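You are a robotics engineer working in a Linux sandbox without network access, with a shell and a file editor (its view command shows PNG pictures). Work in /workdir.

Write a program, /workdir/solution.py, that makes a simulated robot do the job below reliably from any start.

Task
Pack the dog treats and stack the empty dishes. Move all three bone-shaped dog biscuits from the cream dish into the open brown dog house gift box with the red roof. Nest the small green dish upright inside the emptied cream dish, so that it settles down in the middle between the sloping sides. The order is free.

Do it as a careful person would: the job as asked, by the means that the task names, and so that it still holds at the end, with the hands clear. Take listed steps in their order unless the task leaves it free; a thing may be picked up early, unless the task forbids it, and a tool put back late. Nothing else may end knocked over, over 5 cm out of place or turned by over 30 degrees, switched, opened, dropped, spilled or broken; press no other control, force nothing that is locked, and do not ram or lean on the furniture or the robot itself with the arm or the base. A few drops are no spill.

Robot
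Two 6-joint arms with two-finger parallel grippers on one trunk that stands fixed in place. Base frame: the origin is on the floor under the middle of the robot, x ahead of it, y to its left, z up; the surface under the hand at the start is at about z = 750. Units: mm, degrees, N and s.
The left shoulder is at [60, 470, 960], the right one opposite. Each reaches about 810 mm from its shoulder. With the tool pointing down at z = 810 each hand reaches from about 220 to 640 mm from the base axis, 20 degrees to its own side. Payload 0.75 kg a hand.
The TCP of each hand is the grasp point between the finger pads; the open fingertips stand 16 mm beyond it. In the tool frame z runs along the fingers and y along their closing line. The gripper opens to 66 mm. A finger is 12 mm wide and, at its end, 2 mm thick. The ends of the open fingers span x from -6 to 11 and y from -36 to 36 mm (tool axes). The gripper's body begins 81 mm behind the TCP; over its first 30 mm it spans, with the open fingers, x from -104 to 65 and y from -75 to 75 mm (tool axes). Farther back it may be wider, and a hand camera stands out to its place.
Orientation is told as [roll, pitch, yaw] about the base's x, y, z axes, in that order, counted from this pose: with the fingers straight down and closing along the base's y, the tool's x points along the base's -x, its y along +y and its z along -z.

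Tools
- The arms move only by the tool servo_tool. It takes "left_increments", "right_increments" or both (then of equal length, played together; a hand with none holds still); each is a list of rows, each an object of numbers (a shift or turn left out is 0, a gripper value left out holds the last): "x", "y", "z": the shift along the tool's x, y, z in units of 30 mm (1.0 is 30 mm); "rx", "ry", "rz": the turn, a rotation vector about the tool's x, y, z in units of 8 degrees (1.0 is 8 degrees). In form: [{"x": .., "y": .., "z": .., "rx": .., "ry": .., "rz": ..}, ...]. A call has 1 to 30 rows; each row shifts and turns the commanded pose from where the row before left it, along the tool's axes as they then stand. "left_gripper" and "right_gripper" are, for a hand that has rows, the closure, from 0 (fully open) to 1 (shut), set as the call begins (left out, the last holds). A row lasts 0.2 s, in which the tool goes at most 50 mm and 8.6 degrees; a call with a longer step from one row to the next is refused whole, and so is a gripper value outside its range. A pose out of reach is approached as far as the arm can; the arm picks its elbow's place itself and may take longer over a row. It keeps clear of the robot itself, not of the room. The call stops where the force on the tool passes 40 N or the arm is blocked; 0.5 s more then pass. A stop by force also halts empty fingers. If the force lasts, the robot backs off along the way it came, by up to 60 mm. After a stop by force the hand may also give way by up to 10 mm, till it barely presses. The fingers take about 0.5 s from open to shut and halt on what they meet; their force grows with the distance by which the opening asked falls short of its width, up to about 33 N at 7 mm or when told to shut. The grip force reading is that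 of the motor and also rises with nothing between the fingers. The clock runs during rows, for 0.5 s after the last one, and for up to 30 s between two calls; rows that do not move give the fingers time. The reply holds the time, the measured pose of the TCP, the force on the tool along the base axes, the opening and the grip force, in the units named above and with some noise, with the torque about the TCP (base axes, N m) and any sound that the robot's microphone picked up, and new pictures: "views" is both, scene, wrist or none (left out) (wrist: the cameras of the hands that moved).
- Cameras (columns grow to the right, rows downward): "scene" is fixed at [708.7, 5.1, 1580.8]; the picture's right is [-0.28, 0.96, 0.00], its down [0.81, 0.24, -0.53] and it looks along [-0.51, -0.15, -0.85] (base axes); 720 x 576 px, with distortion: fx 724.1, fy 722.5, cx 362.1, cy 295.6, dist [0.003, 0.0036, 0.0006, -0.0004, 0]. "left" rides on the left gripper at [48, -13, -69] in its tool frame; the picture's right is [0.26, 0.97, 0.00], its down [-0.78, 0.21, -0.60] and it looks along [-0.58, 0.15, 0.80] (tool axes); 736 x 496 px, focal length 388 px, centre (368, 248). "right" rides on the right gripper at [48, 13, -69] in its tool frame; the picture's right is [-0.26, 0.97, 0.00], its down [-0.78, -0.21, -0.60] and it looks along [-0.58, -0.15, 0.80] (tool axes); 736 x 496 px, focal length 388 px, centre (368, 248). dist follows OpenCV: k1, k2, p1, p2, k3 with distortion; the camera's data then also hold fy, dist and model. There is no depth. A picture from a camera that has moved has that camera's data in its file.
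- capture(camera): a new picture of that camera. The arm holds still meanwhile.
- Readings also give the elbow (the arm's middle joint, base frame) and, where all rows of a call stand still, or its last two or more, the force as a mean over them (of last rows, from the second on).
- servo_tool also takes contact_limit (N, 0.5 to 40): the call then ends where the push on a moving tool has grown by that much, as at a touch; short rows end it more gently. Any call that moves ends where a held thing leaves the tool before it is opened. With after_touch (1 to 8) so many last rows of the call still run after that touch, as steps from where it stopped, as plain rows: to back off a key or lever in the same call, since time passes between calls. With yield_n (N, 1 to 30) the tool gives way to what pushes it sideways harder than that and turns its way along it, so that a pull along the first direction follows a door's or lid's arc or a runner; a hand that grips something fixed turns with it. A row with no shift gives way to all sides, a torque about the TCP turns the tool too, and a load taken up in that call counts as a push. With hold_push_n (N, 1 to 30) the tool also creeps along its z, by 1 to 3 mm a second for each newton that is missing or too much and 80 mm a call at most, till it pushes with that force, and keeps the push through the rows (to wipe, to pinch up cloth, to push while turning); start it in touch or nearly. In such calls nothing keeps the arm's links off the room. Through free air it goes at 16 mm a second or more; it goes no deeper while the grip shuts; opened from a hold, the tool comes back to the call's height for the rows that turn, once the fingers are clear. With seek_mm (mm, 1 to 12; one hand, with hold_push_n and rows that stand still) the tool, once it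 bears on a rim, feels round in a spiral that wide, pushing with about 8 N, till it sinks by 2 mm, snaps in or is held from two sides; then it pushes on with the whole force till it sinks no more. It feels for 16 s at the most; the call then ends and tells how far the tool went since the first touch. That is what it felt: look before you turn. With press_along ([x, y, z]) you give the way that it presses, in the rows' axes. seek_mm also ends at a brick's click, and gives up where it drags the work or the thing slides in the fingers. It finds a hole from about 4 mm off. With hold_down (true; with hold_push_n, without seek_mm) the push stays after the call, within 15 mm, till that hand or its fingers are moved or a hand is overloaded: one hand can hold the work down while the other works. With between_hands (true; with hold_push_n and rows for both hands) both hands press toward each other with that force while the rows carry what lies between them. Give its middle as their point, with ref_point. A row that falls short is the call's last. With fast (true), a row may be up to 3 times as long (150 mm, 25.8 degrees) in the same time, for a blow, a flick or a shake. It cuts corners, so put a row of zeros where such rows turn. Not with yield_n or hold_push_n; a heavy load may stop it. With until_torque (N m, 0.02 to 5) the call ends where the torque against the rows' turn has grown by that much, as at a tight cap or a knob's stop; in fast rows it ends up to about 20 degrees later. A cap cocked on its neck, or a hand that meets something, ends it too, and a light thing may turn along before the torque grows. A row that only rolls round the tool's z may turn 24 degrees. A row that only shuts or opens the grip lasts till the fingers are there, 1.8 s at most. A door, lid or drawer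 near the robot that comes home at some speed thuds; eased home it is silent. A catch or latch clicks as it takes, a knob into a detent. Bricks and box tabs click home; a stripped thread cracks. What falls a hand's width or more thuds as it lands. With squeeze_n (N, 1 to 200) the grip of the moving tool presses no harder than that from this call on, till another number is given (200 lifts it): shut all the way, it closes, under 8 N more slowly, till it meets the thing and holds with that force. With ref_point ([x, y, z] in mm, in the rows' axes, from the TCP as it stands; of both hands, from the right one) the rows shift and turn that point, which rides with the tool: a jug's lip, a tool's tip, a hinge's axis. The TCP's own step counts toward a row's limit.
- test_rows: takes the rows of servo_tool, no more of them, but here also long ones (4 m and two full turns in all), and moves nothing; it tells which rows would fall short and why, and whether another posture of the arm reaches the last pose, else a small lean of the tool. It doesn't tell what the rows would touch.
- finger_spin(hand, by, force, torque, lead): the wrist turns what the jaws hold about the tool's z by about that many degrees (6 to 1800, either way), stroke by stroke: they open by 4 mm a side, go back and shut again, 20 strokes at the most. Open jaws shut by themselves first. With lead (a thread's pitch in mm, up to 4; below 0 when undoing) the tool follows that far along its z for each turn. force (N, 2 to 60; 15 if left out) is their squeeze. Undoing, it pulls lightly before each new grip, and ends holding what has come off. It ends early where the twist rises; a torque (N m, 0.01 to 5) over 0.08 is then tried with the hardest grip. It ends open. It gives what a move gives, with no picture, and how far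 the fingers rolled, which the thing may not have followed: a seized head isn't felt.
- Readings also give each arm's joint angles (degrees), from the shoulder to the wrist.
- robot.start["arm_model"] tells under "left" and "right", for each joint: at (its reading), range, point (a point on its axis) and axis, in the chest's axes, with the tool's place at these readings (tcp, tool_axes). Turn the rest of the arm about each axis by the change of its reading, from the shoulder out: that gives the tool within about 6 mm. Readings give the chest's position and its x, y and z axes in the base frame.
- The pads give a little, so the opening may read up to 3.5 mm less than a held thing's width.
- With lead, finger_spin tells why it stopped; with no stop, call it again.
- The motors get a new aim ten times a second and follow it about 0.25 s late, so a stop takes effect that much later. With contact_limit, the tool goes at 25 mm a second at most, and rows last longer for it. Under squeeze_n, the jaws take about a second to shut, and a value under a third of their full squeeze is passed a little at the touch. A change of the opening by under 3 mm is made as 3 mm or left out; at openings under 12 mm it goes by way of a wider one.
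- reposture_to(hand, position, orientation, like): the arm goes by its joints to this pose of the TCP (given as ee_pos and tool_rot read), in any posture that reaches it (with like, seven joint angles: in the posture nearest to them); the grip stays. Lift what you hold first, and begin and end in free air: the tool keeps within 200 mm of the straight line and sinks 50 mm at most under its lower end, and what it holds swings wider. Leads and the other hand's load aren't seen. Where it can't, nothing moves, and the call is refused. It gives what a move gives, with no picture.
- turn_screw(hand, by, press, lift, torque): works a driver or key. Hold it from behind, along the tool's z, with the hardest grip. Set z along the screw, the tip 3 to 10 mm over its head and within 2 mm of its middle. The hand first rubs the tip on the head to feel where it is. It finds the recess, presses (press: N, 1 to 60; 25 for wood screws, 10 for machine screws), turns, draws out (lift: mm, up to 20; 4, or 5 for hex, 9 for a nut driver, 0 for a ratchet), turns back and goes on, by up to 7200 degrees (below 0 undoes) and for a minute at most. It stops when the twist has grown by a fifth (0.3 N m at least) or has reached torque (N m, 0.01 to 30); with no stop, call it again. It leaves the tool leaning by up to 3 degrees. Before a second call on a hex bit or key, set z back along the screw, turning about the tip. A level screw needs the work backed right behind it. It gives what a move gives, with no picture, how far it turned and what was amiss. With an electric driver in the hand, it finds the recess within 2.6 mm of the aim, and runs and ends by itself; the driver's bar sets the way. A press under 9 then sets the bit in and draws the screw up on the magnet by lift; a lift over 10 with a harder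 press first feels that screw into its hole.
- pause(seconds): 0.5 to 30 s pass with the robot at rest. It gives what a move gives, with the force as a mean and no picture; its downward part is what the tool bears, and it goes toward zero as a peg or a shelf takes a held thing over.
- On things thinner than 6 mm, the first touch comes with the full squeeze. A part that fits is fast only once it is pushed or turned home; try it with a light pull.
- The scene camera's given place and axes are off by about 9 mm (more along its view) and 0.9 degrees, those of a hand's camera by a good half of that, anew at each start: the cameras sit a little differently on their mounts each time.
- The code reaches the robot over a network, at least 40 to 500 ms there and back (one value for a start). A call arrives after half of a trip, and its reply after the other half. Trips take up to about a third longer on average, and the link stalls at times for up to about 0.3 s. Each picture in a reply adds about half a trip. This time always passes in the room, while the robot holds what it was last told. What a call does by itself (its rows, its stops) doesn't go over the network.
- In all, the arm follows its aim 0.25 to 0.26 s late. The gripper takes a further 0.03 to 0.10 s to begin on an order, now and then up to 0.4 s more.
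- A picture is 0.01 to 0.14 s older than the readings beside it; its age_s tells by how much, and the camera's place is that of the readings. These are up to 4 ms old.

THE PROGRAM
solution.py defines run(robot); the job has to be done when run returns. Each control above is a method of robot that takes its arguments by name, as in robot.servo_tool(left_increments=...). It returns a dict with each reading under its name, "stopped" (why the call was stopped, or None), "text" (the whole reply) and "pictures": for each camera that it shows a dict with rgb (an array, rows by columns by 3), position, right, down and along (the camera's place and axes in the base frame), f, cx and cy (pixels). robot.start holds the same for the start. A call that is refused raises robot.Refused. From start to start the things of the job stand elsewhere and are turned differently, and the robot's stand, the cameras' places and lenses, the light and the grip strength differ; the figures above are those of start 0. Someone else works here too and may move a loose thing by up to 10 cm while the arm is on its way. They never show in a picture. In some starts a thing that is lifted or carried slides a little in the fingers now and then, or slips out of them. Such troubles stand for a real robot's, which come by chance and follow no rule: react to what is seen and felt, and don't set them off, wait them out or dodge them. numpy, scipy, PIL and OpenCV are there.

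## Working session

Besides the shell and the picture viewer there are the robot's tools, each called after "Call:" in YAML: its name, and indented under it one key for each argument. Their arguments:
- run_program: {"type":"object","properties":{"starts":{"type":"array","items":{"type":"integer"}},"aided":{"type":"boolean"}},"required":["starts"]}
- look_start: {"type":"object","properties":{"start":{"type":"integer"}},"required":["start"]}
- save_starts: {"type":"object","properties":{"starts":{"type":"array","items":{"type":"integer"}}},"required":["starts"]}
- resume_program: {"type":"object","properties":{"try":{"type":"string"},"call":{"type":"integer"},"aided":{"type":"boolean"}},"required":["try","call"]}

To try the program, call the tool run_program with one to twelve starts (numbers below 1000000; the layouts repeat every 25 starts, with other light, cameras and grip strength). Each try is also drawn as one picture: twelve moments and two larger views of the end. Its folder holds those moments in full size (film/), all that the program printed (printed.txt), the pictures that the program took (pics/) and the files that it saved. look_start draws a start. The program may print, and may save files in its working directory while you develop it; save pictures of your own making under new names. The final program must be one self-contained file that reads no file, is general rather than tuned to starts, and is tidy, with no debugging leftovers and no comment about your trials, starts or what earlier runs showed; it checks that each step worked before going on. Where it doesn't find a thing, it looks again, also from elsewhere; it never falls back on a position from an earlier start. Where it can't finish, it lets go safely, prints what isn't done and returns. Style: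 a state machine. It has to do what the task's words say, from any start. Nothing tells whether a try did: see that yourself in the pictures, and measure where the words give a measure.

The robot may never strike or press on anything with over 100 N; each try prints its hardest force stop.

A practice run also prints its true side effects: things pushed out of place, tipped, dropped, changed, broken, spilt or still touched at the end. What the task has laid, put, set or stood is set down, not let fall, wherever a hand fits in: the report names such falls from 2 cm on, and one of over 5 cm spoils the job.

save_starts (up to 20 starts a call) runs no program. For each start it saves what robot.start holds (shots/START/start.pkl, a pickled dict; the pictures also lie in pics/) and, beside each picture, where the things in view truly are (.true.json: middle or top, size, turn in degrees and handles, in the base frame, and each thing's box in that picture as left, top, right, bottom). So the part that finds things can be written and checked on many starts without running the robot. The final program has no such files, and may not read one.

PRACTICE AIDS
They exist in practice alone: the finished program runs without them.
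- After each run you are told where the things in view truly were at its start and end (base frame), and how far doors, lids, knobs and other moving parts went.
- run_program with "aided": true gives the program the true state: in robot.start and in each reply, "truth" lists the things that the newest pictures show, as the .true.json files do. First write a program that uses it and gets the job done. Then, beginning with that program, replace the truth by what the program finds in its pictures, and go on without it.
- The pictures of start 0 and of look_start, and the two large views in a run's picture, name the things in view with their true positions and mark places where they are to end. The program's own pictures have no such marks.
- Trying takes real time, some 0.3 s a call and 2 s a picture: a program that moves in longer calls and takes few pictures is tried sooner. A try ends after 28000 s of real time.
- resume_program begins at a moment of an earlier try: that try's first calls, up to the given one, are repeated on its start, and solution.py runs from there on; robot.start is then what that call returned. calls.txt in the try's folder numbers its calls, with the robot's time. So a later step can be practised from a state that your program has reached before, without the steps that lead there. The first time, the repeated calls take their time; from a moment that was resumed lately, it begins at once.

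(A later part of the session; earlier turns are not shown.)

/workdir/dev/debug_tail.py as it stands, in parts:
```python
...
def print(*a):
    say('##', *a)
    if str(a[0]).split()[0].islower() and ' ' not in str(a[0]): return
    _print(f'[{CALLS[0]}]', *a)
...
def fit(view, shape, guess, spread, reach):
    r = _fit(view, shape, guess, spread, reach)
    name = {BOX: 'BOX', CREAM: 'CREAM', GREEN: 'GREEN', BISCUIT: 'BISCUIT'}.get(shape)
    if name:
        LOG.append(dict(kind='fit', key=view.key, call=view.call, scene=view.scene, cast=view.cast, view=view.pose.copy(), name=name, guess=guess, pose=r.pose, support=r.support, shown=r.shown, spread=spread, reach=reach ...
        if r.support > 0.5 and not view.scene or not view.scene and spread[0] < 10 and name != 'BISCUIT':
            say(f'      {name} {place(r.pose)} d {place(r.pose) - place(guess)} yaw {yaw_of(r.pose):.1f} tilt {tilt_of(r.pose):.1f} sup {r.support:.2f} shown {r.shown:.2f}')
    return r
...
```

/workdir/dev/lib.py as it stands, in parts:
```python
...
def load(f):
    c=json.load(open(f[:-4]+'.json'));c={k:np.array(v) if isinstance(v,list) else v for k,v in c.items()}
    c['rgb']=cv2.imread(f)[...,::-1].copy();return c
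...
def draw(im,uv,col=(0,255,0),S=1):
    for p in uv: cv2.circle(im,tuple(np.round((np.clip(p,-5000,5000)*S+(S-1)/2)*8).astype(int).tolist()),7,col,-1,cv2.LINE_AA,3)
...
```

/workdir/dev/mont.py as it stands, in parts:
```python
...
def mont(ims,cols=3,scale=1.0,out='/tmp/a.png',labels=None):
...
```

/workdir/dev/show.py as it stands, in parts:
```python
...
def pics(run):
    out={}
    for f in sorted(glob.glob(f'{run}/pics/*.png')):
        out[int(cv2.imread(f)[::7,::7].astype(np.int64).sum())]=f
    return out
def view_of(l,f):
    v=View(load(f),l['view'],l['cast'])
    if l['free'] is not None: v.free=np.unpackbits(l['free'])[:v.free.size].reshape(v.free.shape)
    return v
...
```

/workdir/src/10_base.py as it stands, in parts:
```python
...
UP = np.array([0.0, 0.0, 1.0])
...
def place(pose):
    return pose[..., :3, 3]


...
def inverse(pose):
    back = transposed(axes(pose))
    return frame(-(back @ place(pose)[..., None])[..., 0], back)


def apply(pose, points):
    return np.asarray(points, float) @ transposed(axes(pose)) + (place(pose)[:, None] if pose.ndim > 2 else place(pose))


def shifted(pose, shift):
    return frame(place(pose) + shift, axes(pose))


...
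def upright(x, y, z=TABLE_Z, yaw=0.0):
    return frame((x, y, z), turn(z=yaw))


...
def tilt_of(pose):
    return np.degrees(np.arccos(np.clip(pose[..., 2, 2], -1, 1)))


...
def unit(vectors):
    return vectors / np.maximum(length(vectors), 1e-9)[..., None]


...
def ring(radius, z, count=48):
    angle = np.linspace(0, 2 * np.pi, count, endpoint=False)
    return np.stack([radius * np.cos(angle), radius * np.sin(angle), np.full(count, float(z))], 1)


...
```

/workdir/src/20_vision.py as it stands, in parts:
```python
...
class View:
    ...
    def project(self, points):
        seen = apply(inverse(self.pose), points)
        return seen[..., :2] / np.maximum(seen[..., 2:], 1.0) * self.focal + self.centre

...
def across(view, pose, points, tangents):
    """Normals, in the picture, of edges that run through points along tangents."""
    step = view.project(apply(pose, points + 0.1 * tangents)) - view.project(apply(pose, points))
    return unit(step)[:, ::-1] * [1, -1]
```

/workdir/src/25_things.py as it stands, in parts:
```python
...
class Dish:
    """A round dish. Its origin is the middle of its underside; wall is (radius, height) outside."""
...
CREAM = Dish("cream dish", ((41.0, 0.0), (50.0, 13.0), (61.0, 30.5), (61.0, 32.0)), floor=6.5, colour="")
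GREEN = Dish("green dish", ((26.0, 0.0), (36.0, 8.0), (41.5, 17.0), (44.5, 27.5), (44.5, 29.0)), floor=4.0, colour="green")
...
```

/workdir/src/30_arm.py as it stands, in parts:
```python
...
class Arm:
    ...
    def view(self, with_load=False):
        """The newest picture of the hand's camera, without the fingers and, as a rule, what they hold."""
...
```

```bash
cd /workdir; cat dev/lib.py dev/debug_tail.py dev/show.py dev/x1.py dev/x2.py dev/t_plan.py dev/t_scene.py; ls runs/009_start3 runs/009_start3/pics runs/007_start0; cat shots/0/pics/*scene*.true.json | head -80
```

```text
import glob,json,pickle,sys,time
sys.path.insert(0,'/workdir/dev')
from mont import mont
for _f in sorted(glob.glob('/workdir/src/*.py')): exec(compile(open(_f).read(),_f,'exec'))
np.set_printoptions(precision=1,suppress=True,linewidth=200)
def load(f):
    c=json.load(open(f[:-4]+'.json'));c={k:np.array(v) if isinstance(v,list) else v for k,v in c.items()}
    c['rgb']=cv2.imread(f)[...,::-1].copy();return c
def truth(s):
    T=json.load(open(f'/workdir/shots/{s%25}/pics/000_scene.true.json'))['things'];o={}
    for t in T: o.setdefault(t['name'],[]).append(t)
    r=o['gift box roof'][0];b=o['dog house gift box'][0];c=o['treat dish'][0];g=o['bead dish'][0]
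    return dict(box=upright(*r['pivot'][:2],750,b['yaw']),cream=upright(*c['centre'][:2],750,c['yaw']),green=upright(*g['centre'][:2],750,g['yaw']),bis=[upright(*t['centre'][:2],761.2,t['yaw']) for t in o['dog biscuit']])
def draw(im,uv,col=(0,255,0),S=1):
    for p in uv: cv2.circle(im,tuple(np.round((np.clip(p,-5000,5000)*S+(S-1)/2)*8).astype(int).tolist()),7,col,-1,cv2.LINE_AA,3)
def overlay(im,v,shape,pose,col=(0,255,0),S=1):
    uv=v.project(apply(pose,shape.outline(v,pose)[0]));draw(im,uv[v.shows(uv)],col,S)
wrap=lambda a,p=360:(a+p/2)%p-p/2


# ---- development logging
import pickle, time, traceback
np.set_printoptions(precision=1, suppress=True, linewidth=200)
LOG = []; TXT = []; CALLS = [0]; CUR = {}
_print = print
def say(*a): TXT.append(' '.join(str(x) for x in a))
def print(*a):
    say('##', *a)
    if str(a[0]).split()[0].islower() and ' ' not in str(a[0]): return
    _print(f'[{CALLS[0]}]', *a)
def tr(reply):
    return {t['name'] + (str(i) if t['name'] == 'dog biscuit' else ''): t for i, t in enumerate(reply.get('truth') or []) if t['name'] in ('dog biscuit', 'dog house gift box', 'bead dish', 'treat dish', 'gift box roof')}
class Spy:
    def __init__(s, r): s.r = r; s.start = r.start; s.Refused = r.Refused
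    def __getattr__(s, n):
        def call(**k):
            o = getattr(s.r, n)(**k); CALLS[0] += 1
            if o['stopped'] or 'sound' in o['text'].lower() or 'thud' in o['text']: say('   TEXT', o['text'][:300].replace('\n', ' | '), '...', o['text'][-200:].replace('\n', ' | '))
            if o.get('truth'): say('   truth', {k[:9]+k[-1]: (t['centre'], t.get('yaw'), t.get('tilt')) for k, t in tr(o).items() if k != 'gift box roof'})
            return o
        return call
_follow = Arm.follow
def follow(s, way, speed, **k):
    q0 = s.linkage.joints(s.reading)
    try: _follow(s, way, speed, **k)
    finally:
        q = s.linkage.joints(s.reading)
        say(f'[{CALLS[0]}] t={s.reply["time_s"]:.0f} {s.hand[0]} to', place(way[-1]), 'err', place(s.pose) - place(way[-1]), 'rot', length(turn_between(s.pose, way[-1])).round(1), 'q', q.round(), 'F', np.array(s.reply[s.hand + '_wrist_force']).round(), 'op', s.opening, s.reply[s.hand + '_grasp_force'])
        LOG.append(dict(kind='move', hand=s.hand, way=s.linkage.joints(s.as_read(way)), q0=q0, q=q, aim=s.linkage.joints(s.aim), stopped=s.reply['stopped'], load=s.load and s.load.shape is GREEN))
Arm.follow = follow
_view = View.__init__
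def vinit(s, picture, pose, cast):
    _view(s, picture, pose, cast); s.key = (int(np.asarray(picture['rgb'])[::7, ::7].astype(np.int64).sum())); s.cast = cast; s.call = CALLS[0]; s.scene = 'fy' in picture
View.__init__ = vinit
_fit = fit
def fit(view, shape, guess, spread, reach):
    r = _fit(view, shape, guess, spread, reach)
    name = {BOX: 'BOX', CREAM: 'CREAM', GREEN: 'GREEN', BISCUIT: 'BISCUIT'}.get(shape)
    if name:
        LOG.append(dict(kind='fit', key=view.key, call=view.call, scene=view.scene, cast=view.cast, view=view.pose.copy(), name=name, guess=guess, pose=r.pose, support=r.support, shown=r.shown, spread=spread, reach=reach, free=np.packbits(view.free) if not view.scene else None, tool=CUR['job'].arm.pose if 'job' in CUR else None))
        if r.support > 0.5 and not view.scene or not view.scene and spread[0] < 10 and name != 'BISCUIT':
            say(f'      {name} {place(r.pose)} d {place(r.pose) - place(guess)} yaw {yaw_of(r.pose):.1f} tilt {tilt_of(r.pose):.1f} sup {r.support:.2f} shown {r.shown:.2f}')
    return r
_level = Arm.level_by
def level_by(s, seen):
    r = _level(s, seen); say('      level: skew', Rotation.from_matrix(s.skew).as_rotvec(degrees=True), 'rise', round(s.rise, 1), '->', place(r)); return r
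Arm.level_by = level_by
_ml = Job.measure_load
def ml(s, *a):
    r = _ml(s, *a); say('      load', r, place(s.arm.load.pose), 'axes x', axes(s.arm.load.pose)[:, 0] * 57.3, 'z', axes(s.arm.load.pose)[:, 2] * 57.3); return r
Job.measure_load = ml
_ci = Job.close_in
def ci(s, thing, standoff, rel):
    say(f'   plan cost {s.plan.cost:.0f} at', place(s.plan.pose), 'lean', round(180 - tilt_of(s.plan.pose)), 'opening', round(s.plan.opening), 'standoff', standoff); return _ci(s, thing, standoff, rel)
Job.close_in = ci
def run(robot):
    t0 = time.time()
    try:
        CUR['job'] = Job(Spy(robot)); CUR['job'].run()
    except Exception:
        say(traceback.format_exc()); _print(traceback.format_exc()[-900:])
    _print('calls', CALLS[0], 'real s', round(time.time() - t0))
    pickle.dump(LOG, open('log.pkl', 'wb')); open('log.txt', 'w').write('\n'.join(TXT) + '\n')
"""python3 -m dev.show RUN cols scale call[s|w] ... : pictures with the best logged fits"""
from dev.lib import *
import os
SH=dict(BOX=BOX,CREAM=CREAM,GREEN=GREEN,BISCUIT=BISCUIT)
def pics(run):
    out={}
    for f in sorted(glob.glob(f'{run}/pics/*.png')):
        out[int(cv2.imread(f)[::7,::7].astype(np.int64).sum())]=f
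    return out
def view_of(l,f):
    v=View(load(f),l['view'],l['cast'])
    if l['free'] is not None: v.free=np.unpackbits(l['free'])[:v.free.size].reshape(v.free.shape)
    return v
if __name__=='__main__':
    run=glob.glob(f'runs/{sys.argv[1]}*')[0];L=[l for l in pickle.load(open(run+'/log.pkl','rb')) if l['kind']=='fit'];P=pics(run);ims=[];labs=[]
    for a in sys.argv[4:]:
        sc=a.endswith('s');n=int(a.rstrip('s'));ls=[l for l in L if l['call']==n and l['scene']==sc]
        if not ls: print('none',a);continue
        f=P[ls[0]['key']];im=cv2.imread(f)
        for name in SH:
            k=sorted([l for l in ls if l['name']==name],key=lambda l:-l['support'])[:3 if name=='BISCUIT' else 1]
            for l in k: overlay(im,view_of(l,f),SH[name],l['pose'],(0,255,0) if l['support']>.6 else (255,0,255))
        ims.append(im);labs.append(f'{a} {os.path.basename(f)}')
    mont(ims,int(sys.argv[2]),float(sys.argv[3]),labels=labs)

MOUNT=np.array([[-0.25961583023973545, -0.7764642251932133, -0.5741976381735091, 44.35344048373105], [0.9657043784565069, -0.20637949900820193, -0.1575517560011803, 13.88872317917724], [0.003830681253345084, -0.5954081032235174, 0.8034142869634001, -63.88681997446179], [0.0, 0.0, 0.0, 1.0]]);HELD=np.array([[0.42189033575085616, -0.9062060980412922, 0.028267516213938394, 3.4321801128518814], [-0.8615366173760486, -0.39099217815946957, 0.3238514683283222, 30.347538105696323], [-0.28242379772311393, -0.1609833050070374, -0.9456855576715626, 45.56736781279744], [0.0, 0.0, 0.0, 1.0]]);AIM=np.array([34.02268319706688, 24.757379816887457, 104.15472707461431, 0.8802791236662633, 64.87012895608315, -85.34058437459555])
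Arm.find_mount=lambda s,p:MOUNT
def run(robot):
    r=Spy(robot);a=Arm(r,'right');a.aim=a.linkage.pose(AIM);a.load=Load(GREEN,HELD);a.cast=(0.01264047622680664, -0.007462739944458008)
    def rep(tag):
        v=a.view(with_load=True);s=fit(v,GREEN,a.pose@a.load.pose,(4,4,4,6,6,6),8.);h=inverse(a.pose)@s.pose
        t=[t for t in a.reply['truth'] if t['name']=='bead dish']
        _print(tag,a.reply['time_s'],a.opening,a.reply['right_grasp_force'],place(h),axes(h)[:,2]*57.3,round(s.support,2),t and (t[0]['centre'],t[0]['tilt']))
    try:
        for i in range(3): a.send(rests=15,look='wrist');rep('still')
        p=a.pose
        for i in range(3):
            a.move_to(shifted(p,(0,120,0)),90,look='wrist');rep('y')
            a.move_to(p,90,look='wrist');rep('y')
        for i in range(2):
            a.move_to(frame(place(p),turn(z=-70)@axes(p)),90,look='wrist');rep('spin')
            a.move_to(p,90,look='wrist');rep('spin')
    except Setback as e: _print(e,a.reply['text'][-300:])

def run(robot):
    r=Spy(robot);job=Job(r);CUR['job']=job;job.survey();job.use(job.arms[0]);a=job.arm
    g=job.inspect(GREEN);c=job.inspect(CREAM)
    def shot(mid,az,lean,dist,u=370,v=120):
        rot=turn(z=bearing(mid-a.linkage.shoulder)+az)@turn(y=-lean)@DOWN
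        sight=a.view().rays(np.array([[u,v]],float))[0]@axes(a.pose)
        p=frame(mid-rot@(place(a.mount)+dist*sight),rot)
        say('shot',place(p),a.linkage.joints(p),a.strain(p[None]),lowest(p))
        if a.strain(p[None])[0]<60 and lowest(p)>25 and gap_to_hand(p[None],66,job.table.obstacles())[0]>10:
            job.travel(p,look='wrist');vw=a.view()
            for sh,pp in((GREEN,g),(CREAM,c)): fit(vw,sh,pp,(8,8,8,1,1,1),10.)
    for az,lean,d in((70,50,190),(90,55,200),(-60,45,190),(0,0,170),(45,30,170)): shot(place(g)+15*UP,az,lean,d)
    for az,lean,d in((0,45,230),(20,52,230),(0,10,220),(-30,30,220)): shot(place(c)+15*UP,az,lean,d)
    pickle.dump(LOG, open('log.pkl', 'wb')); open('log.txt', 'w').write('\n'.join(TXT) + '\n')
from dev.lib import *
class R: pass
R.start=pickle.load(open('/workdir/shots/0/start.pkl','rb'))
arms=[Arm(R,h) for h in('right','left')]
for s in map(int,sys.argv[1:]) if len(sys.argv)>1 else range(25):
    T=truth(s);t0=time.time()
    P=dict(box=apply(T['box'],BOX.solid),cream=apply(T['cream'],CREAM.solid),green=apply(T['green'],GREEN.solid),stand=STAND)
    obs=lambda *no:np.concatenate([v for k,v in P.items() if k not in no])
    out=f'{s:2d}'
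    for a in arms:
        b=T['bis'][2];p=plan_pick(a,b,np.concatenate([obs()]+[apply(x,BISCUIT.solid) for x in T['bis'][:2]]))
        held=inverse(p.pose)@b
        r=plan_release(a,T['box'],held,37 if p.opening>35 else 7,obs('box'))
        loc=inverse(T['box'])@r.pose;j=a.linkage.joints(r.pose)
        out+=f' | pick {p.cost:4.0f} lean {180-tilt_of(p.pose):2.0f} op {p.opening:.0f} rel {r.cost:4.0f} at {place(loc@held).round()} lean {180-tilt_of(loc):2.0f} g {gap_to_hand(r.pose[None],r.opening,P["box"])[0]:.1f} st {length(a.linkage.wrist(r.pose)):.0f} q4 {j[4]:.0f}'
    a=arms[0]
    out+=' | '+' '.join(f'{plan_around(a,T["green"],pinch(f),28,obs("green")).cost:.0f}+{plan_around(a,shifted(T["cream"],6.5*UP),pinch(f),13,obs("green")).cost:.0f}' for f in(0,180))
    print(out,f'{time.time()-t0:.1f}s',flush=True)
from dev.lib import *
for s in range(40):
    c=pickle.load(open(f'shots/{s}/start.pkl','rb'))['pictures']['scene'];T=truth(s);t0=time.time()
    v=View(c,camera_pose(c),colour_cast(c));out=f'{s:2d}'
    for n,sh in(('box',BOX),('cream',CREAM),('green',GREEN)):
        r=find(v,sh,(450,-30,750),450,(15,15,12,.7,.7,15))
        if not r: out+=f' | {n} NONE';continue
        a=r[0];out+=f' | {n} {apart(a.pose,T[n]):4.1f} '+(f'{wrap(yaw_of(a.pose)-yaw_of(T[n])):4.1f} ' if n=='box' else '')+f'{a.support:.2f} {a.shown:.2f}'
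        o=[x.support for x in r if apart(x.pose,a.pose)>10 or (n=='box' and abs(wrap(yaw_of(x.pose)-yaw_of(a.pose)))>5)]
        if o: out+=f' alt{max(o):.2f}'
    r=find(v,BISCUIT,(450,-30,750),450,(5,5,3,.5,.5,15))
    out+=' | '+' '.join(f'{min(apart(a.pose,b) for b in T["bis"]):.0f}/{a.support:.2f}' for a in r)
    print(out,f'{time.time()-t0:.1f}s')
runs/007_start0:
calls.txt
film
film.png
log.pkl
log.txt
pics
printed.txt
solution.py

runs/009_start3:
calls.txt
film
film.png
log.pkl
log.txt
pics
printed.txt
solution.py

runs/009_start3/pics:
000_left.json
000_left.png
000_right.json
000_right.png
000_scene.json
000_scene.png
004_scene.json
004_scene.png
005_right.json
005_right.png
005_scene.json
005_scene.png
006_right.json
006_right.png
006_scene.json
006_scene.png
007_right.json
007_right.png
007_scene.json
007_scene.png
010_right.json
010_right.png
011_right.json
011_right.png
014_right.json
014_right.png
016_right.json
016_right.png
018_right.json
018_right.png
019_right.json
019_right.png
021_right.json
021_right.png
022_right.json
022_right.png
{"time_s": 0.0, "things": [{"name": "dog biscuit", "centre": [278.0, 4.0, 761.0], "size": [37.0, 16.0, 9.0], "yaw": -87.0, "tilt": 0, "foot_top_z": [757.0, 766.0], "box": [454, 357, 485, 377]}, {"name": "dog house gift box", "centre": [491.0, -55.0, 794.0], "size": [87.0, 71.0, 88.0], "yaw": 12.0, "tilt": 0, "foot_top_z": [750.0, 838.0], "box": [342, 463, 410, 557]}, {"name": "dog biscuit", "centre": [300.0, 0.0, 761.0], "size": [37.0, 16.0, 9.0], "yaw": -94.0, "tilt": 0, "foot_top_z": [757.0, 766.0], "box": [447, 370, 478, 392]}, {"name": "dog biscuit", "centre": [322.0, -4.0, 761.0], "size": [37.0, 16.0, 9.0], "yaw": -88.0, "tilt": 0, "foot_top_z": [757.0, 766.0], "box": [440, 386, 472, 407]}, {"name": "bead dish", "centre":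 [321.0, -293.0, 765.0], "size": [90.0, 88.0, 29.0], "yaw": -139.0, "tilt": 0, "foot_top_z": [750.0, 779.0], "box": [198, 301, 269, 363]}, {"name": "treat dish", "centre": [300.0, 0.0, 766.0], "size": [124.0, 121.0, 32.0], "yaw": -90.0, "tilt": 0, "foot_top_z": [750.0, 782.0], "box": [414, 330, 516, 422]}, {"name": "gift box roof", "centre": [487.0, -34.0, 850.0], "handles": [[482.0, -13.0, 860.0]], "moves": "turns", "axis": [-0.98, -0.21, 0.0], "pivot": [492.0, -58.0, 838.0], "now": 200.0, "shut_open": [0.0, 200.0], "box": [374, 453, 428, 541]}, {"name": "small acrylic block", "centre": [536.0, -320.0, 762.0], "size": [42.0, 48.0, 17.0], "yaw": -85.0, "tilt": 0, "foot_top_z": [753.0, 770.0], "box": [116, 465, 169, 515]}, {"name": "stamping platform lid", "centre": [495.0, 240.0, 764.0], "handles": [[402.0, 240.0, 765.0]], "moves": "turns", "axis": [0.0, 1.0, 0.0], "pivot": [584.0, 240.0, 764.0], "now": -0.3, "shut_open": [0.0, 180.0], "box": [574, 503, 726, 594]}, {"name": "stamping platform", "centre": [499.0, 240.0, 759.0], "size": [150.0, 178.0, 17.0], "yaw": -90.0, "tilt": 0, "foot_top_z": [750.0, 767.0], "box": [572, 506, 721, 594]}, {"name": "woof word stamp", "centre": [515.0, 235.0, 760.0], "size": [38.0, 14.0, 3.0], "yaw": 90.0, "tilt": 180, "foot_top_z": [758.0, 761.0]}, {"name": "white card scrap", "centre": [533.0, -190.0, 750.0], "corners": [[575.0, -244.0, 750.0], [575.0, -136.0, 750.0], [491.0, -135.0, 750.0], [491.0, -243.0, 750.0]], "top_z": 750.0, "own_corners": [[491.0, -135.0, 750.0], [491.0, -243.0, 750.0], [575.0, -244.0, 750.0], [575.0, -136.0, 750.0]], "lies_open": 1.0, "box": [193, 474, 310, 575]}, {"name": "dog stamp", "centre": [622.0, -302.0, 769.0], "size": [49.0, 54.0, 3.0], "yaw": -90.0, "tilt": 0, "foot_top_z": [767.0, 770.0], "box": [94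, 539, 149, 594]}, {"name": "large acrylic block", "centre": [623.0, -303.0, 758.0], "size": [71.0, 81.0, 17.0], "yaw": 90.0, "tilt": 180, "foot_top_z": [750.0, 767.0], "box": [74, 525, 168, 594]}, {"name": "black ink pad", "centre": [629.0, -404.0, 760.0], "size": [100.0, 69.0, 15.0], "yaw": -109.0, "tilt": 180, "foot_top_z": [753.0, 768.0], "box": [-11, 503, 84, 594]}, {"name": "black ink pad lid", "centre": [629.0, -404.0, 755.0], "size": [97.0, 66.0, 11.0], "yaw": -109.0, "tilt": 180, "foot_top_z": [750.0, 761.0], "box": [52, 548, 85, 594]}]}
```

View /workdir/start0/pics/000_scene.png

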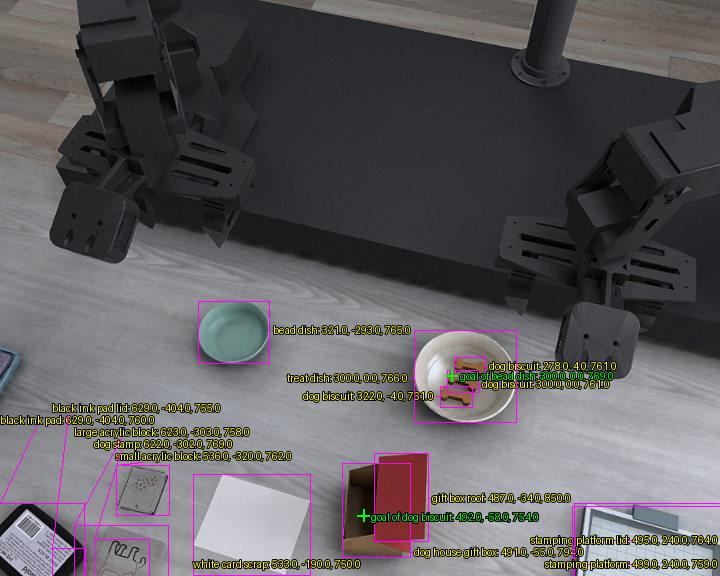

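```bash
cd /workdir; cat runs/009_start3/log.txt | cut -c1-200 | tail -50; cat dev/cal_d.py; cat dev/mont.py; python3 -m dev.show 009 3 0.7 8 9 10 11 12 13 14 15 16
```

```text
      GREEN [ 390.2 -259.2  747.5] d [  8.4 -14.2  -2.5] yaw 3.1 tilt 0.1 sup 0.96 shown 1.00
      GREEN [ 390.2 -259.2  747.5] d [ 2.5 15.8 -2.5] yaw 0.7 tilt 0.1 sup 0.96 shown 1.00
      level: skew [-2.6  2.   0. ] rise 0.3 -> [ 389.9 -259.2  750. ]
   truth {'dog biscu0': ([378.0, 4.0, 761.0], -87.0, 0), 'dog housex': ([568.0, 10.0, 794.0], -15.0, 0), 'dog biscu2': ([400.0, 0.0, 761.0], -94.0, 0), 'dog biscu3': ([422.0, -4.0, 761.0], -88.0, 0), 
[6] t=21 r to [335.2  18.9 941.7] err [ 0.2 -0.6 -0.2] rot 0.3 q [60. 35. 61.  1. 72. 86.] F [-11. -19.  -3.] op 65.9 0.0
      CREAM [394.4  -0.8 753.4] d [-2.4  2.   3.4] yaw 1.2 tilt 0.1 sup 1.00 shown 1.00
      level: skew [-2.7  2.   0. ] rise -3.2 -> [394.7  -1.1 750. ]
shot [ 406.  -345.2  826. ] [  -3.7   29.1  113.6   52.7   67.6 -141. ] [0.] 58.721477305033886
   truth {'dog biscu0': ([378.0, 4.0, 761.0], -87.0, 0), 'dog housex': ([568.0, 10.0, 794.0], -15.0, 0), 'dog biscu2': ([400.0, 0.0, 761.0], -94.0, 0), 'dog biscu3': ([422.0, -4.0, 761.0], -88.0, 0), 
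   truth {'dog biscu0': ([378.0, 4.0, 761.0], -87.0, 0), 'dog housex': ([568.0, 10.0, 794.0], -15.0, 0), 'dog biscu2': ([400.0, 0.0, 761.0], -94.0, 0), 'dog biscu3': ([422.0, -4.0, 761.0], -88.0, 0), 
[8] t=30 r to [ 406.  -345.2  826. ] err [1.1 1.9 1. ] rot 0.5 q [  -4.   29.  114.   56.   68. -145.] F [ 2. -1.  5.] op 65.9 0.1
      GREEN [ 402.8 -260.7  743.1] d [12.9 -1.6 -6.9] yaw 4.5 tilt 2.9 sup 0.67 shown 1.00
      CREAM [400.6   1.2 746.8] d [ 6.   2.4 -3.2] yaw 1.2 tilt 0.5 sup 0.55 shown 1.00
shot [ 441.7 -347.1  821.1] [  -1.8   43.1   89.4   42.6   87.4 -142.5] [0.] 48.578214814005264
   truth {'dog biscu0': ([378.0, 4.0, 761.0], -87.0, 0), 'dog housex': ([568.0, 10.0, 794.0], -15.0, 0), 'dog biscu2': ([400.0, 0.0, 761.0], -94.0, 0), 'dog biscu3': ([422.0, -4.0, 761.0], -88.0, 0), 
[9] t=33 r to [ 441.7 -347.1  821.1] err [-0.2  1.   1.3] rot 0.3 q [  -2.   42.   91.   45.   87. -146.] F [-12.   0.   4.] op 65.9 0.0
      GREEN [ 397.7 -250.1  744.1] d [ 7.7  9.  -5.9] yaw 4.5 tilt 2.1 sup 0.62 shown 1.00
      CREAM [393.  -15.5 751.4] d [ -1.7 -14.3   1.4] yaw 1.2 tilt 2.7 sup 0.55 shown 0.64
shot [ 318.7 -218.8  833.4] [ 67.1  21.6 122.3 -56.7  57.5 135.8] [0.] 65.61867192343209
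   truth {'dog biscu0': ([378.0, 4.0, 761.0], -87.0, 0), 'dog housex': ([568.0, 10.0, 794.0], -15.0, 0), 'dog biscu2': ([400.0, 0.0, 761.0], -94.0, 0), 'dog biscu3': ([422.0, -4.0, 761.0], -88.0, 0), 
   truth {'dog biscu0': ([378.0, 4.0, 761.0], -87.0, 0), 'dog housex': ([568.0, 10.0, 794.0], -15.0, 0), 'dog biscu2': ([400.0, 0.0, 761.0], -94.0, 0), 'dog biscu3': ([422.0, -4.0, 761.0], -88.0, 0), 
[11] t=46 r to [ 318.7 -218.8  833.4] err [1.4 2.  1.9] rot 0.6 q [ 66.  19. 123. -56.  55. 135.] F [1. 2. 5.] op 65.9 0.1
      GREEN [ 386.5 -266.7  740.7] d [-3.5 -7.5 -9.3] yaw 4.7 tilt 0.6 sup 0.90 shown 1.00
      CREAM [394.7  -1.1 750. ] d [0. 0. 0.] yaw 1.2 tilt 0.0 sup 0.00 shown 0.00
shot [ 386.2 -259.8  852.2] [ 32.8  17.2 109.    0.   53.8   0.2] [0.] 86.18390117818694
   truth {'dog biscu0': ([378.0, 4.0, 761.0], -87.0, 0), 'dog housex': ([568.0, 10.0, 794.0], -15.0, 0), 'dog biscu2': ([400.0, 0.0, 761.0], -94.0, 0), 'dog biscu3': ([422.0, -4.0, 761.0], -88.0, 0), 
[12] t=52 r to [ 386.2 -259.8  852.2] err [-0.9  0.1  0.7] rot 0.3 q [ 31.  15. 111.   4.  51.  -3.] F [-0.  0.  4.] op 65.9 0.0
      GREEN [ 393.6 -258.3  746.6] d [ 3.7  0.9 -3.4] yaw 4.7 tilt 1.0 sup 0.92 shown 1.00
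      CREAM [394.7  -1.1 750. ] d [0. 0. 0.] yaw 1.2 tilt 0.0 sup 0.00 shown 0.00
shot [ 378.4 -304.3  838.8] [  12.9   10.7  130.    49.7   36.3 -104.8] [0.] 70.37052798663717
   truth {'dog biscu0': ([378.0, 4.0, 761.0], -87.0, 0), 'dog housex': ([568.0, 10.0, 794.0], -15.0, 0), 'dog biscu2': ([400.0, 0.0, 761.0], -94.0, 0), 'dog biscu3': ([422.0, -4.0, 761.0], -88.0, 0), 
[13] t=56 r to [ 378.4 -304.3  838.8] err [0.3 1.4 1. ] rot 0.4 q [  11.   10.  131.   57.   37. -112.] F [ 2. -1.  7.] op 65.9 0.0
      GREEN [ 399.9 -267.1  745. ] d [ 9.9 -8.  -5. ] yaw 4.7 tilt 1.8 sup 0.89 shown 1.00
      CREAM [392.3  12.6 746.2] d [-2.4 13.8 -3.8] yaw 1.3 tilt 1.4 sup 0.45 shown 1.00
shot [321.7 -93.1 851.7] [  55.6   15.5  127.7 -174.6    8.2  175.5] [297.2] 83.93950981981573
shot [ 354.9 -121.8  836.8] [  37.9   21.5  127.5  115.7   31.4 -144. ] [5.9] 68.60690570286715
   truth {'dog biscu0': ([378.0, 4.0, 761.0], -87.0, 0), 'dog housex': ([568.0, 10.0, 794.0], -15.0, 0), 'dog biscu2': ([400.0, 0.0, 761.0], -94.0, 0), 'dog biscu3': ([422.0, -4.0, 761.0], -88.0, 0), 
[14] t=60 r to [ 354.9 -121.8  836.8] err [-0.5 -0.9  0.3] rot 0.4 q [  37.   22.  128.  118.   36. -147.] F [2. 1. 6.] op 65.9 0.0
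      GREEN [ 389.9 -259.2  750. ] d [0. 0. 0.] yaw 4.7 tilt 0.0 sup 0.00 shown 0.00
      CREAM [396.6   3.4 751. ] d [1.9 4.5 1. ] yaw 1.3 tilt 1.1 sup 0.36 shown 1.00
shot [366.2 -32.  894.4] [55.1 32.8 74.3 -0.1 62.8  0.6] [0.] 127.08490245862788
   truth {'dog biscu0': ([378.0, 4.0, 761.0], -87.0, 0), 'dog housex': ([568.0, 10.0, 794.0], -15.0, 0), 'dog biscu2': ([400.0, 0.0, 761.0], -94.0, 0), 'dog biscu3': ([422.0, -4.0, 761.0], -88.0, 0), 
[15] t=64 r to [366.2 -32.  894.4] err [0.2 0.3 0.7] rot 0.4 q [54. 32. 76.  3. 61. -2.] F [3. 2. 6.] op 65.9 0.0
      GREEN [ 389.9 -259.2  750. ] d [0. 0. 0.] yaw 4.7 tilt 0.0 sup 0.00 shown 0.00
      CREAM [398.1  -3.1 750. ] d [ 3.5 -1.9  0. ] yaw 1.2 tilt 0.5 sup 0.96 shown 0.94
shot [316.5 -30.9 872.4] [ 67.4  24.5  98.4 -32.8  38.9  65.4] [0.] 103.95394113105999
   truth {'dog biscu0': ([378.0, 4.0, 761.0], -87.0, 0), 'dog housex': ([568.0, 10.0, 794.0], -15.0, 0), 'dog biscu2': ([400.0, 0.0, 761.0], -94.0, 0), 'dog biscu3': ([422.0, -4.0, 761.0], -88.0, 0), 
[16] t=66 r to [316.5 -30.9 872.4] err [ 0.6 -0.6 -0.9] rot 0.4 q [ 66.  23. 100. -30.  35.  64.] F [1. 2. 6.] op 65.9 0.1
      GREEN [ 389.9 -259.2  750. ] d [0. 0. 0.] yaw 4.7 tilt 0.0 sup 0.00 shown 0.00
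      CREAM [396.7  -4.5 745.4] d [ 2.1 -3.3 -4.6] yaw 1.2 tilt 0.9 sup 0.76 shown 1.00
from dev.data import *
np.set_printoptions(precision=1,suppress=True,linewidth=200)
ERR={0:([1.3,-2,3.2],[-1.1,0,-1.5]),7:([0,-3,4.5],[.3,2,-.5]),8:([1.3,4,.5],[-2.5,-2.6,-.8]),11:([2.7,-.5,-1],[-3.3,-2.5,2])}
V=wrist_views();ims=[]
for v in V:
    dp,dr=ERR[v.s];T=frame(place(v.tool)+dp,turn(*dr)@axes(v.tool));v.pose=T@inverse(v.tool)@v.pose;v.tool=T
    for name,r,z in(('cream',61,32),('green',44.5,29)):
        O=truth(v.s)[name];P=ring(r,z,72);uv=v.project(apply(O,P))
        d=place(v.pose)-place(O)
        if isfree(v,uv).mean()<0.75 or d[2]<1.5*np.hypot(*d[:2]): continue
        x=np.zeros(3)
        for reach in(20,10,5,4):
            uv=v.project(apply(shifted(O,x),P));N=unit(v.project(apply(shifted(O,x),ring(r+.1,z,72)))-uv);ok=isfree(v,uv)
            t,sc=v.edges(uv,N,ramp(-v.a,.08,.18).astype(np.float32) if name=='green' else None,reach);ok&=sc>5;Tg=uv+N*t[:,None]
            x=least_squares(lambda x:((v.project(apply(shifted(O,x),P))-Tg)*N).sum(1)[ok],x,loss='cauchy',f_scale=2).x
        ray=np.c_[(Tg-v.c)/v.f,np.ones(72)]@axes(v.pose).T;Q=place(v.pose)+ray*((750+z+x[2]-v.pose[2,3])/ray[:,2])[:,None];Q=apply(inverse(shifted(O,x)),Q);rr=np.hypot(Q[:,0],Q[:,1])-r
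        print(name,v.name,x,np.where(ok,rr,np.nan)[::4])
        if v.name in('006_start7/017','006_start11/017','006_start7/020','006_start11/020'):
            S=4 if name=='green' else 7;zz=z if name=='green' else 15.5;g=np.arange(-50,50,1/S) if name=='green' else np.arange(-35,35,1/S);u,w=np.meshgrid(g,g)
            if name=='green':S=5;g=np.arange(-49,49,1/S);u,w=np.meshgrid(g,g)
            m=v.project(apply(shifted(O,x),np.stack([u,-w,0*u+zz],-1))).astype(np.float32);im=cv2.remap(np.ascontiguousarray(v.bgr),m[...,0],m[...,1],cv2.INTER_CUBIC)
            for k in range(-40,41,10):
                p=int((k-g[0])*S);cv2.line(im,(p,0),(p,999),(255,0,0),1);cv2.line(im,(0,p),(999,p),(255,0,0),1)
            ims.append(im)
mont(ims,4,1)
import sys,cv2,numpy as np
def mont(ims,cols=3,scale=1.0,out='/tmp/a.png',labels=None):
    ims=[cv2.resize(i,None,fx=scale,fy=scale,interpolation=cv2.INTER_AREA if scale<1 else cv2.INTER_CUBIC) if scale!=1 else i.copy() for i in ims]
    h=max(i.shape[0] for i in ims);w=max(i.shape[1] for i in ims)
    rows=(len(ims)+cols-1)//cols
    m=np.zeros((rows*h,cols*w,3),np.uint8)
    for k,i in enumerate(ims):
        i=np.ascontiguousarray(i)
        if labels: cv2.putText(i,str(labels[k]),(4,16),0,0.55,(0,255,255),2)
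        m[k//cols*h:k//cols*h+i.shape[0],k%cols*w:k%cols*w+i.shape[1]]=i
    cv2.imwrite(out,m)
if __name__=='__main__':
    cols=int(sys.argv[1]);sc=float(sys.argv[2]);fs=sys.argv[3:]
    mont([cv2.imread(f) for f in fs],cols,sc,labels=[f.split('/')[-1][:-4] for f in fs])
none 10
```

View /tmp/a.png

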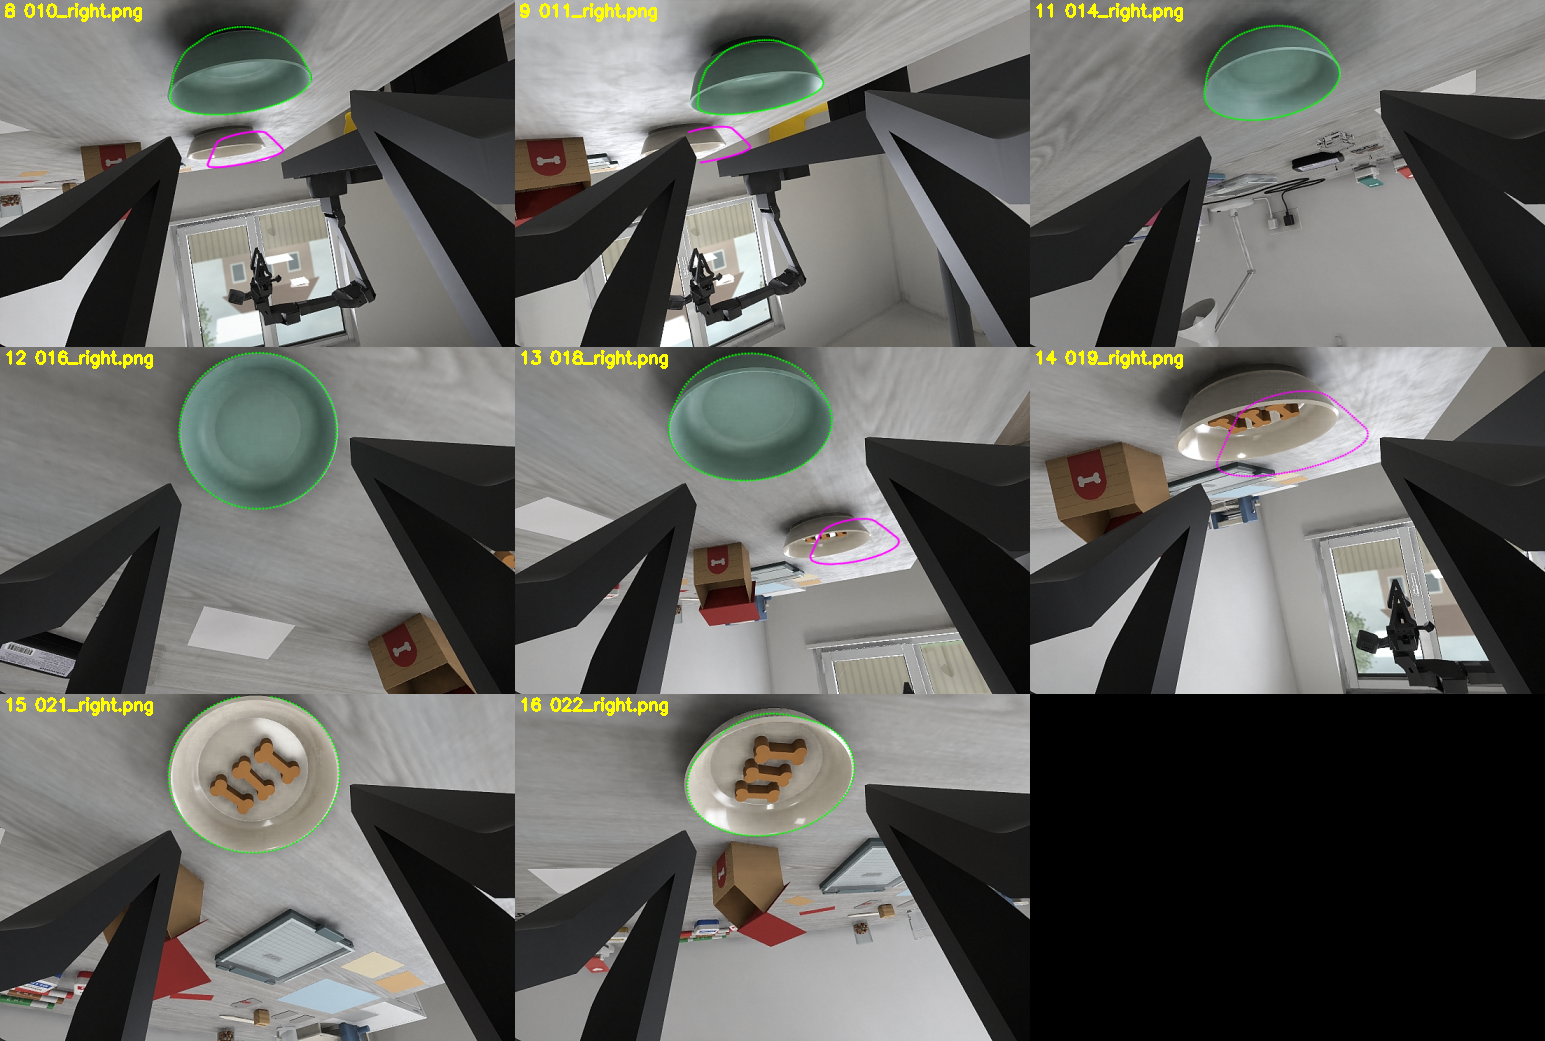

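```bash
cd /workdir; cat > dev/cal_p.py <<'EOF'
from dev.show import *
run='runs/009_start3';L=[l for l in pickle.load(open(run+'/log.pkl','rb')) if l['kind']=='fit' and not l['scene']];P=pics(run)
class Rim:
    def __init__(s,r,z): s.p=ring(r,z,120)
    def outline(s,view,pose):
        n=across(view,pose,s.p,np.cross(UP,unit(s.p*(1,1,0))))
        o=view.project(apply(pose,s.p*(1.01,1.01,1)))-view.project(apply(pose,s.p));n*=np.sign((n*o).sum(1,keepdims=True))
        return s.p,n,np.full(len(s.p),'')
ims=[]
for name,sh,calls in(('GREEN',GREEN,(8,9,11,13)),('CREAM',CREAM,(14,16))):
    for c in calls:
        l=[l for l in L if l['call']==c and l['name']==name][0];f=P[l['key']];v=view_of(l,f);best=None
        rng=np.random.default_rng(0)
        for k in range(60):
            g=shifted(upright(*place(l['guess'])),rng.normal(0,(14,14,5)))
            s=fit(v,Rim(sh.radius,sh.height),g,(8,8,8,1.5,1.5,.1),5.)
            if best is None or s.support>best.support: best=s
        print(name,c,place(best.pose),tilt_of(best.pose),best.support)
        # rectify on the upright plane through the axis, facing the camera
        eye=apply(inverse(best.pose),place(v.pose));side=unit(np.cross(UP,eye))
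        im=cv2.imread(f);uv=v.project(apply(best.pose,ring(sh.radius,sh.height)));m=uv.mean(0)+(0,-15);S=3
        x0,y0=int(m[0]-130),max(int(m[1]-95),0);cr=cv2.resize(im[y0:y0+190,x0:x0+260],None,fx=S,fy=S,interpolation=cv2.INTER_CUBIC)
        cr=np.clip(255*(cr/255.)**.7,0,255).astype(np.uint8)
        W=eval(sys.argv[1] if name=='GREEN' else sys.argv[2]);d=Dish('',W,4,'')
        draw(cr,v.project(apply(best.pose,d.outline(v,best.pose)[0][::2]))-(x0,y0),(0,0,255),S)
        draw(cr,v.project(apply(best.pose,ring(sh.radius,sh.height,40)))-(x0,y0),(255,0,0),S)
        r,z=(eval(sys.argv[3]) if name=='GREEN' else eval(sys.argv[4]))
        draw(cr,v.project(apply(best.pose,ring(r,z,24)))-(x0,y0),(0,255,255),S)
        ims.append(cr)
mont(ims,2,1)
EOF
python3 -m dev.cal_p "((29,0),(34,4),(39,13),(44.5,27.5),(44.5,29))" "((45,0),(49,4),(61,30.5),(61,32))" "(26,4)" "(41,6.5)"
```

```text
GREEN 8 [ 402.6 -260.5  742.7] 2.204511285543181 0.9207042802590877
GREEN 9 [ 403.2 -257.7  745.3] 2.5511818750593824 0.9385051358180742
GREEN 11 [ 386.9 -267.   740.5] 0.5232208615473376 0.9457994003221393
GREEN 13 [ 399.4 -267.8  745.5] 1.9095663461088541 0.883542790941154
CREAM 14 [409.6  17.7 757.5] 0.994519748184241 0.550151452068075
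CREAM 16 [399.3  -4.5 743.8] 0.31151716946796604 0.9404547775325629
```

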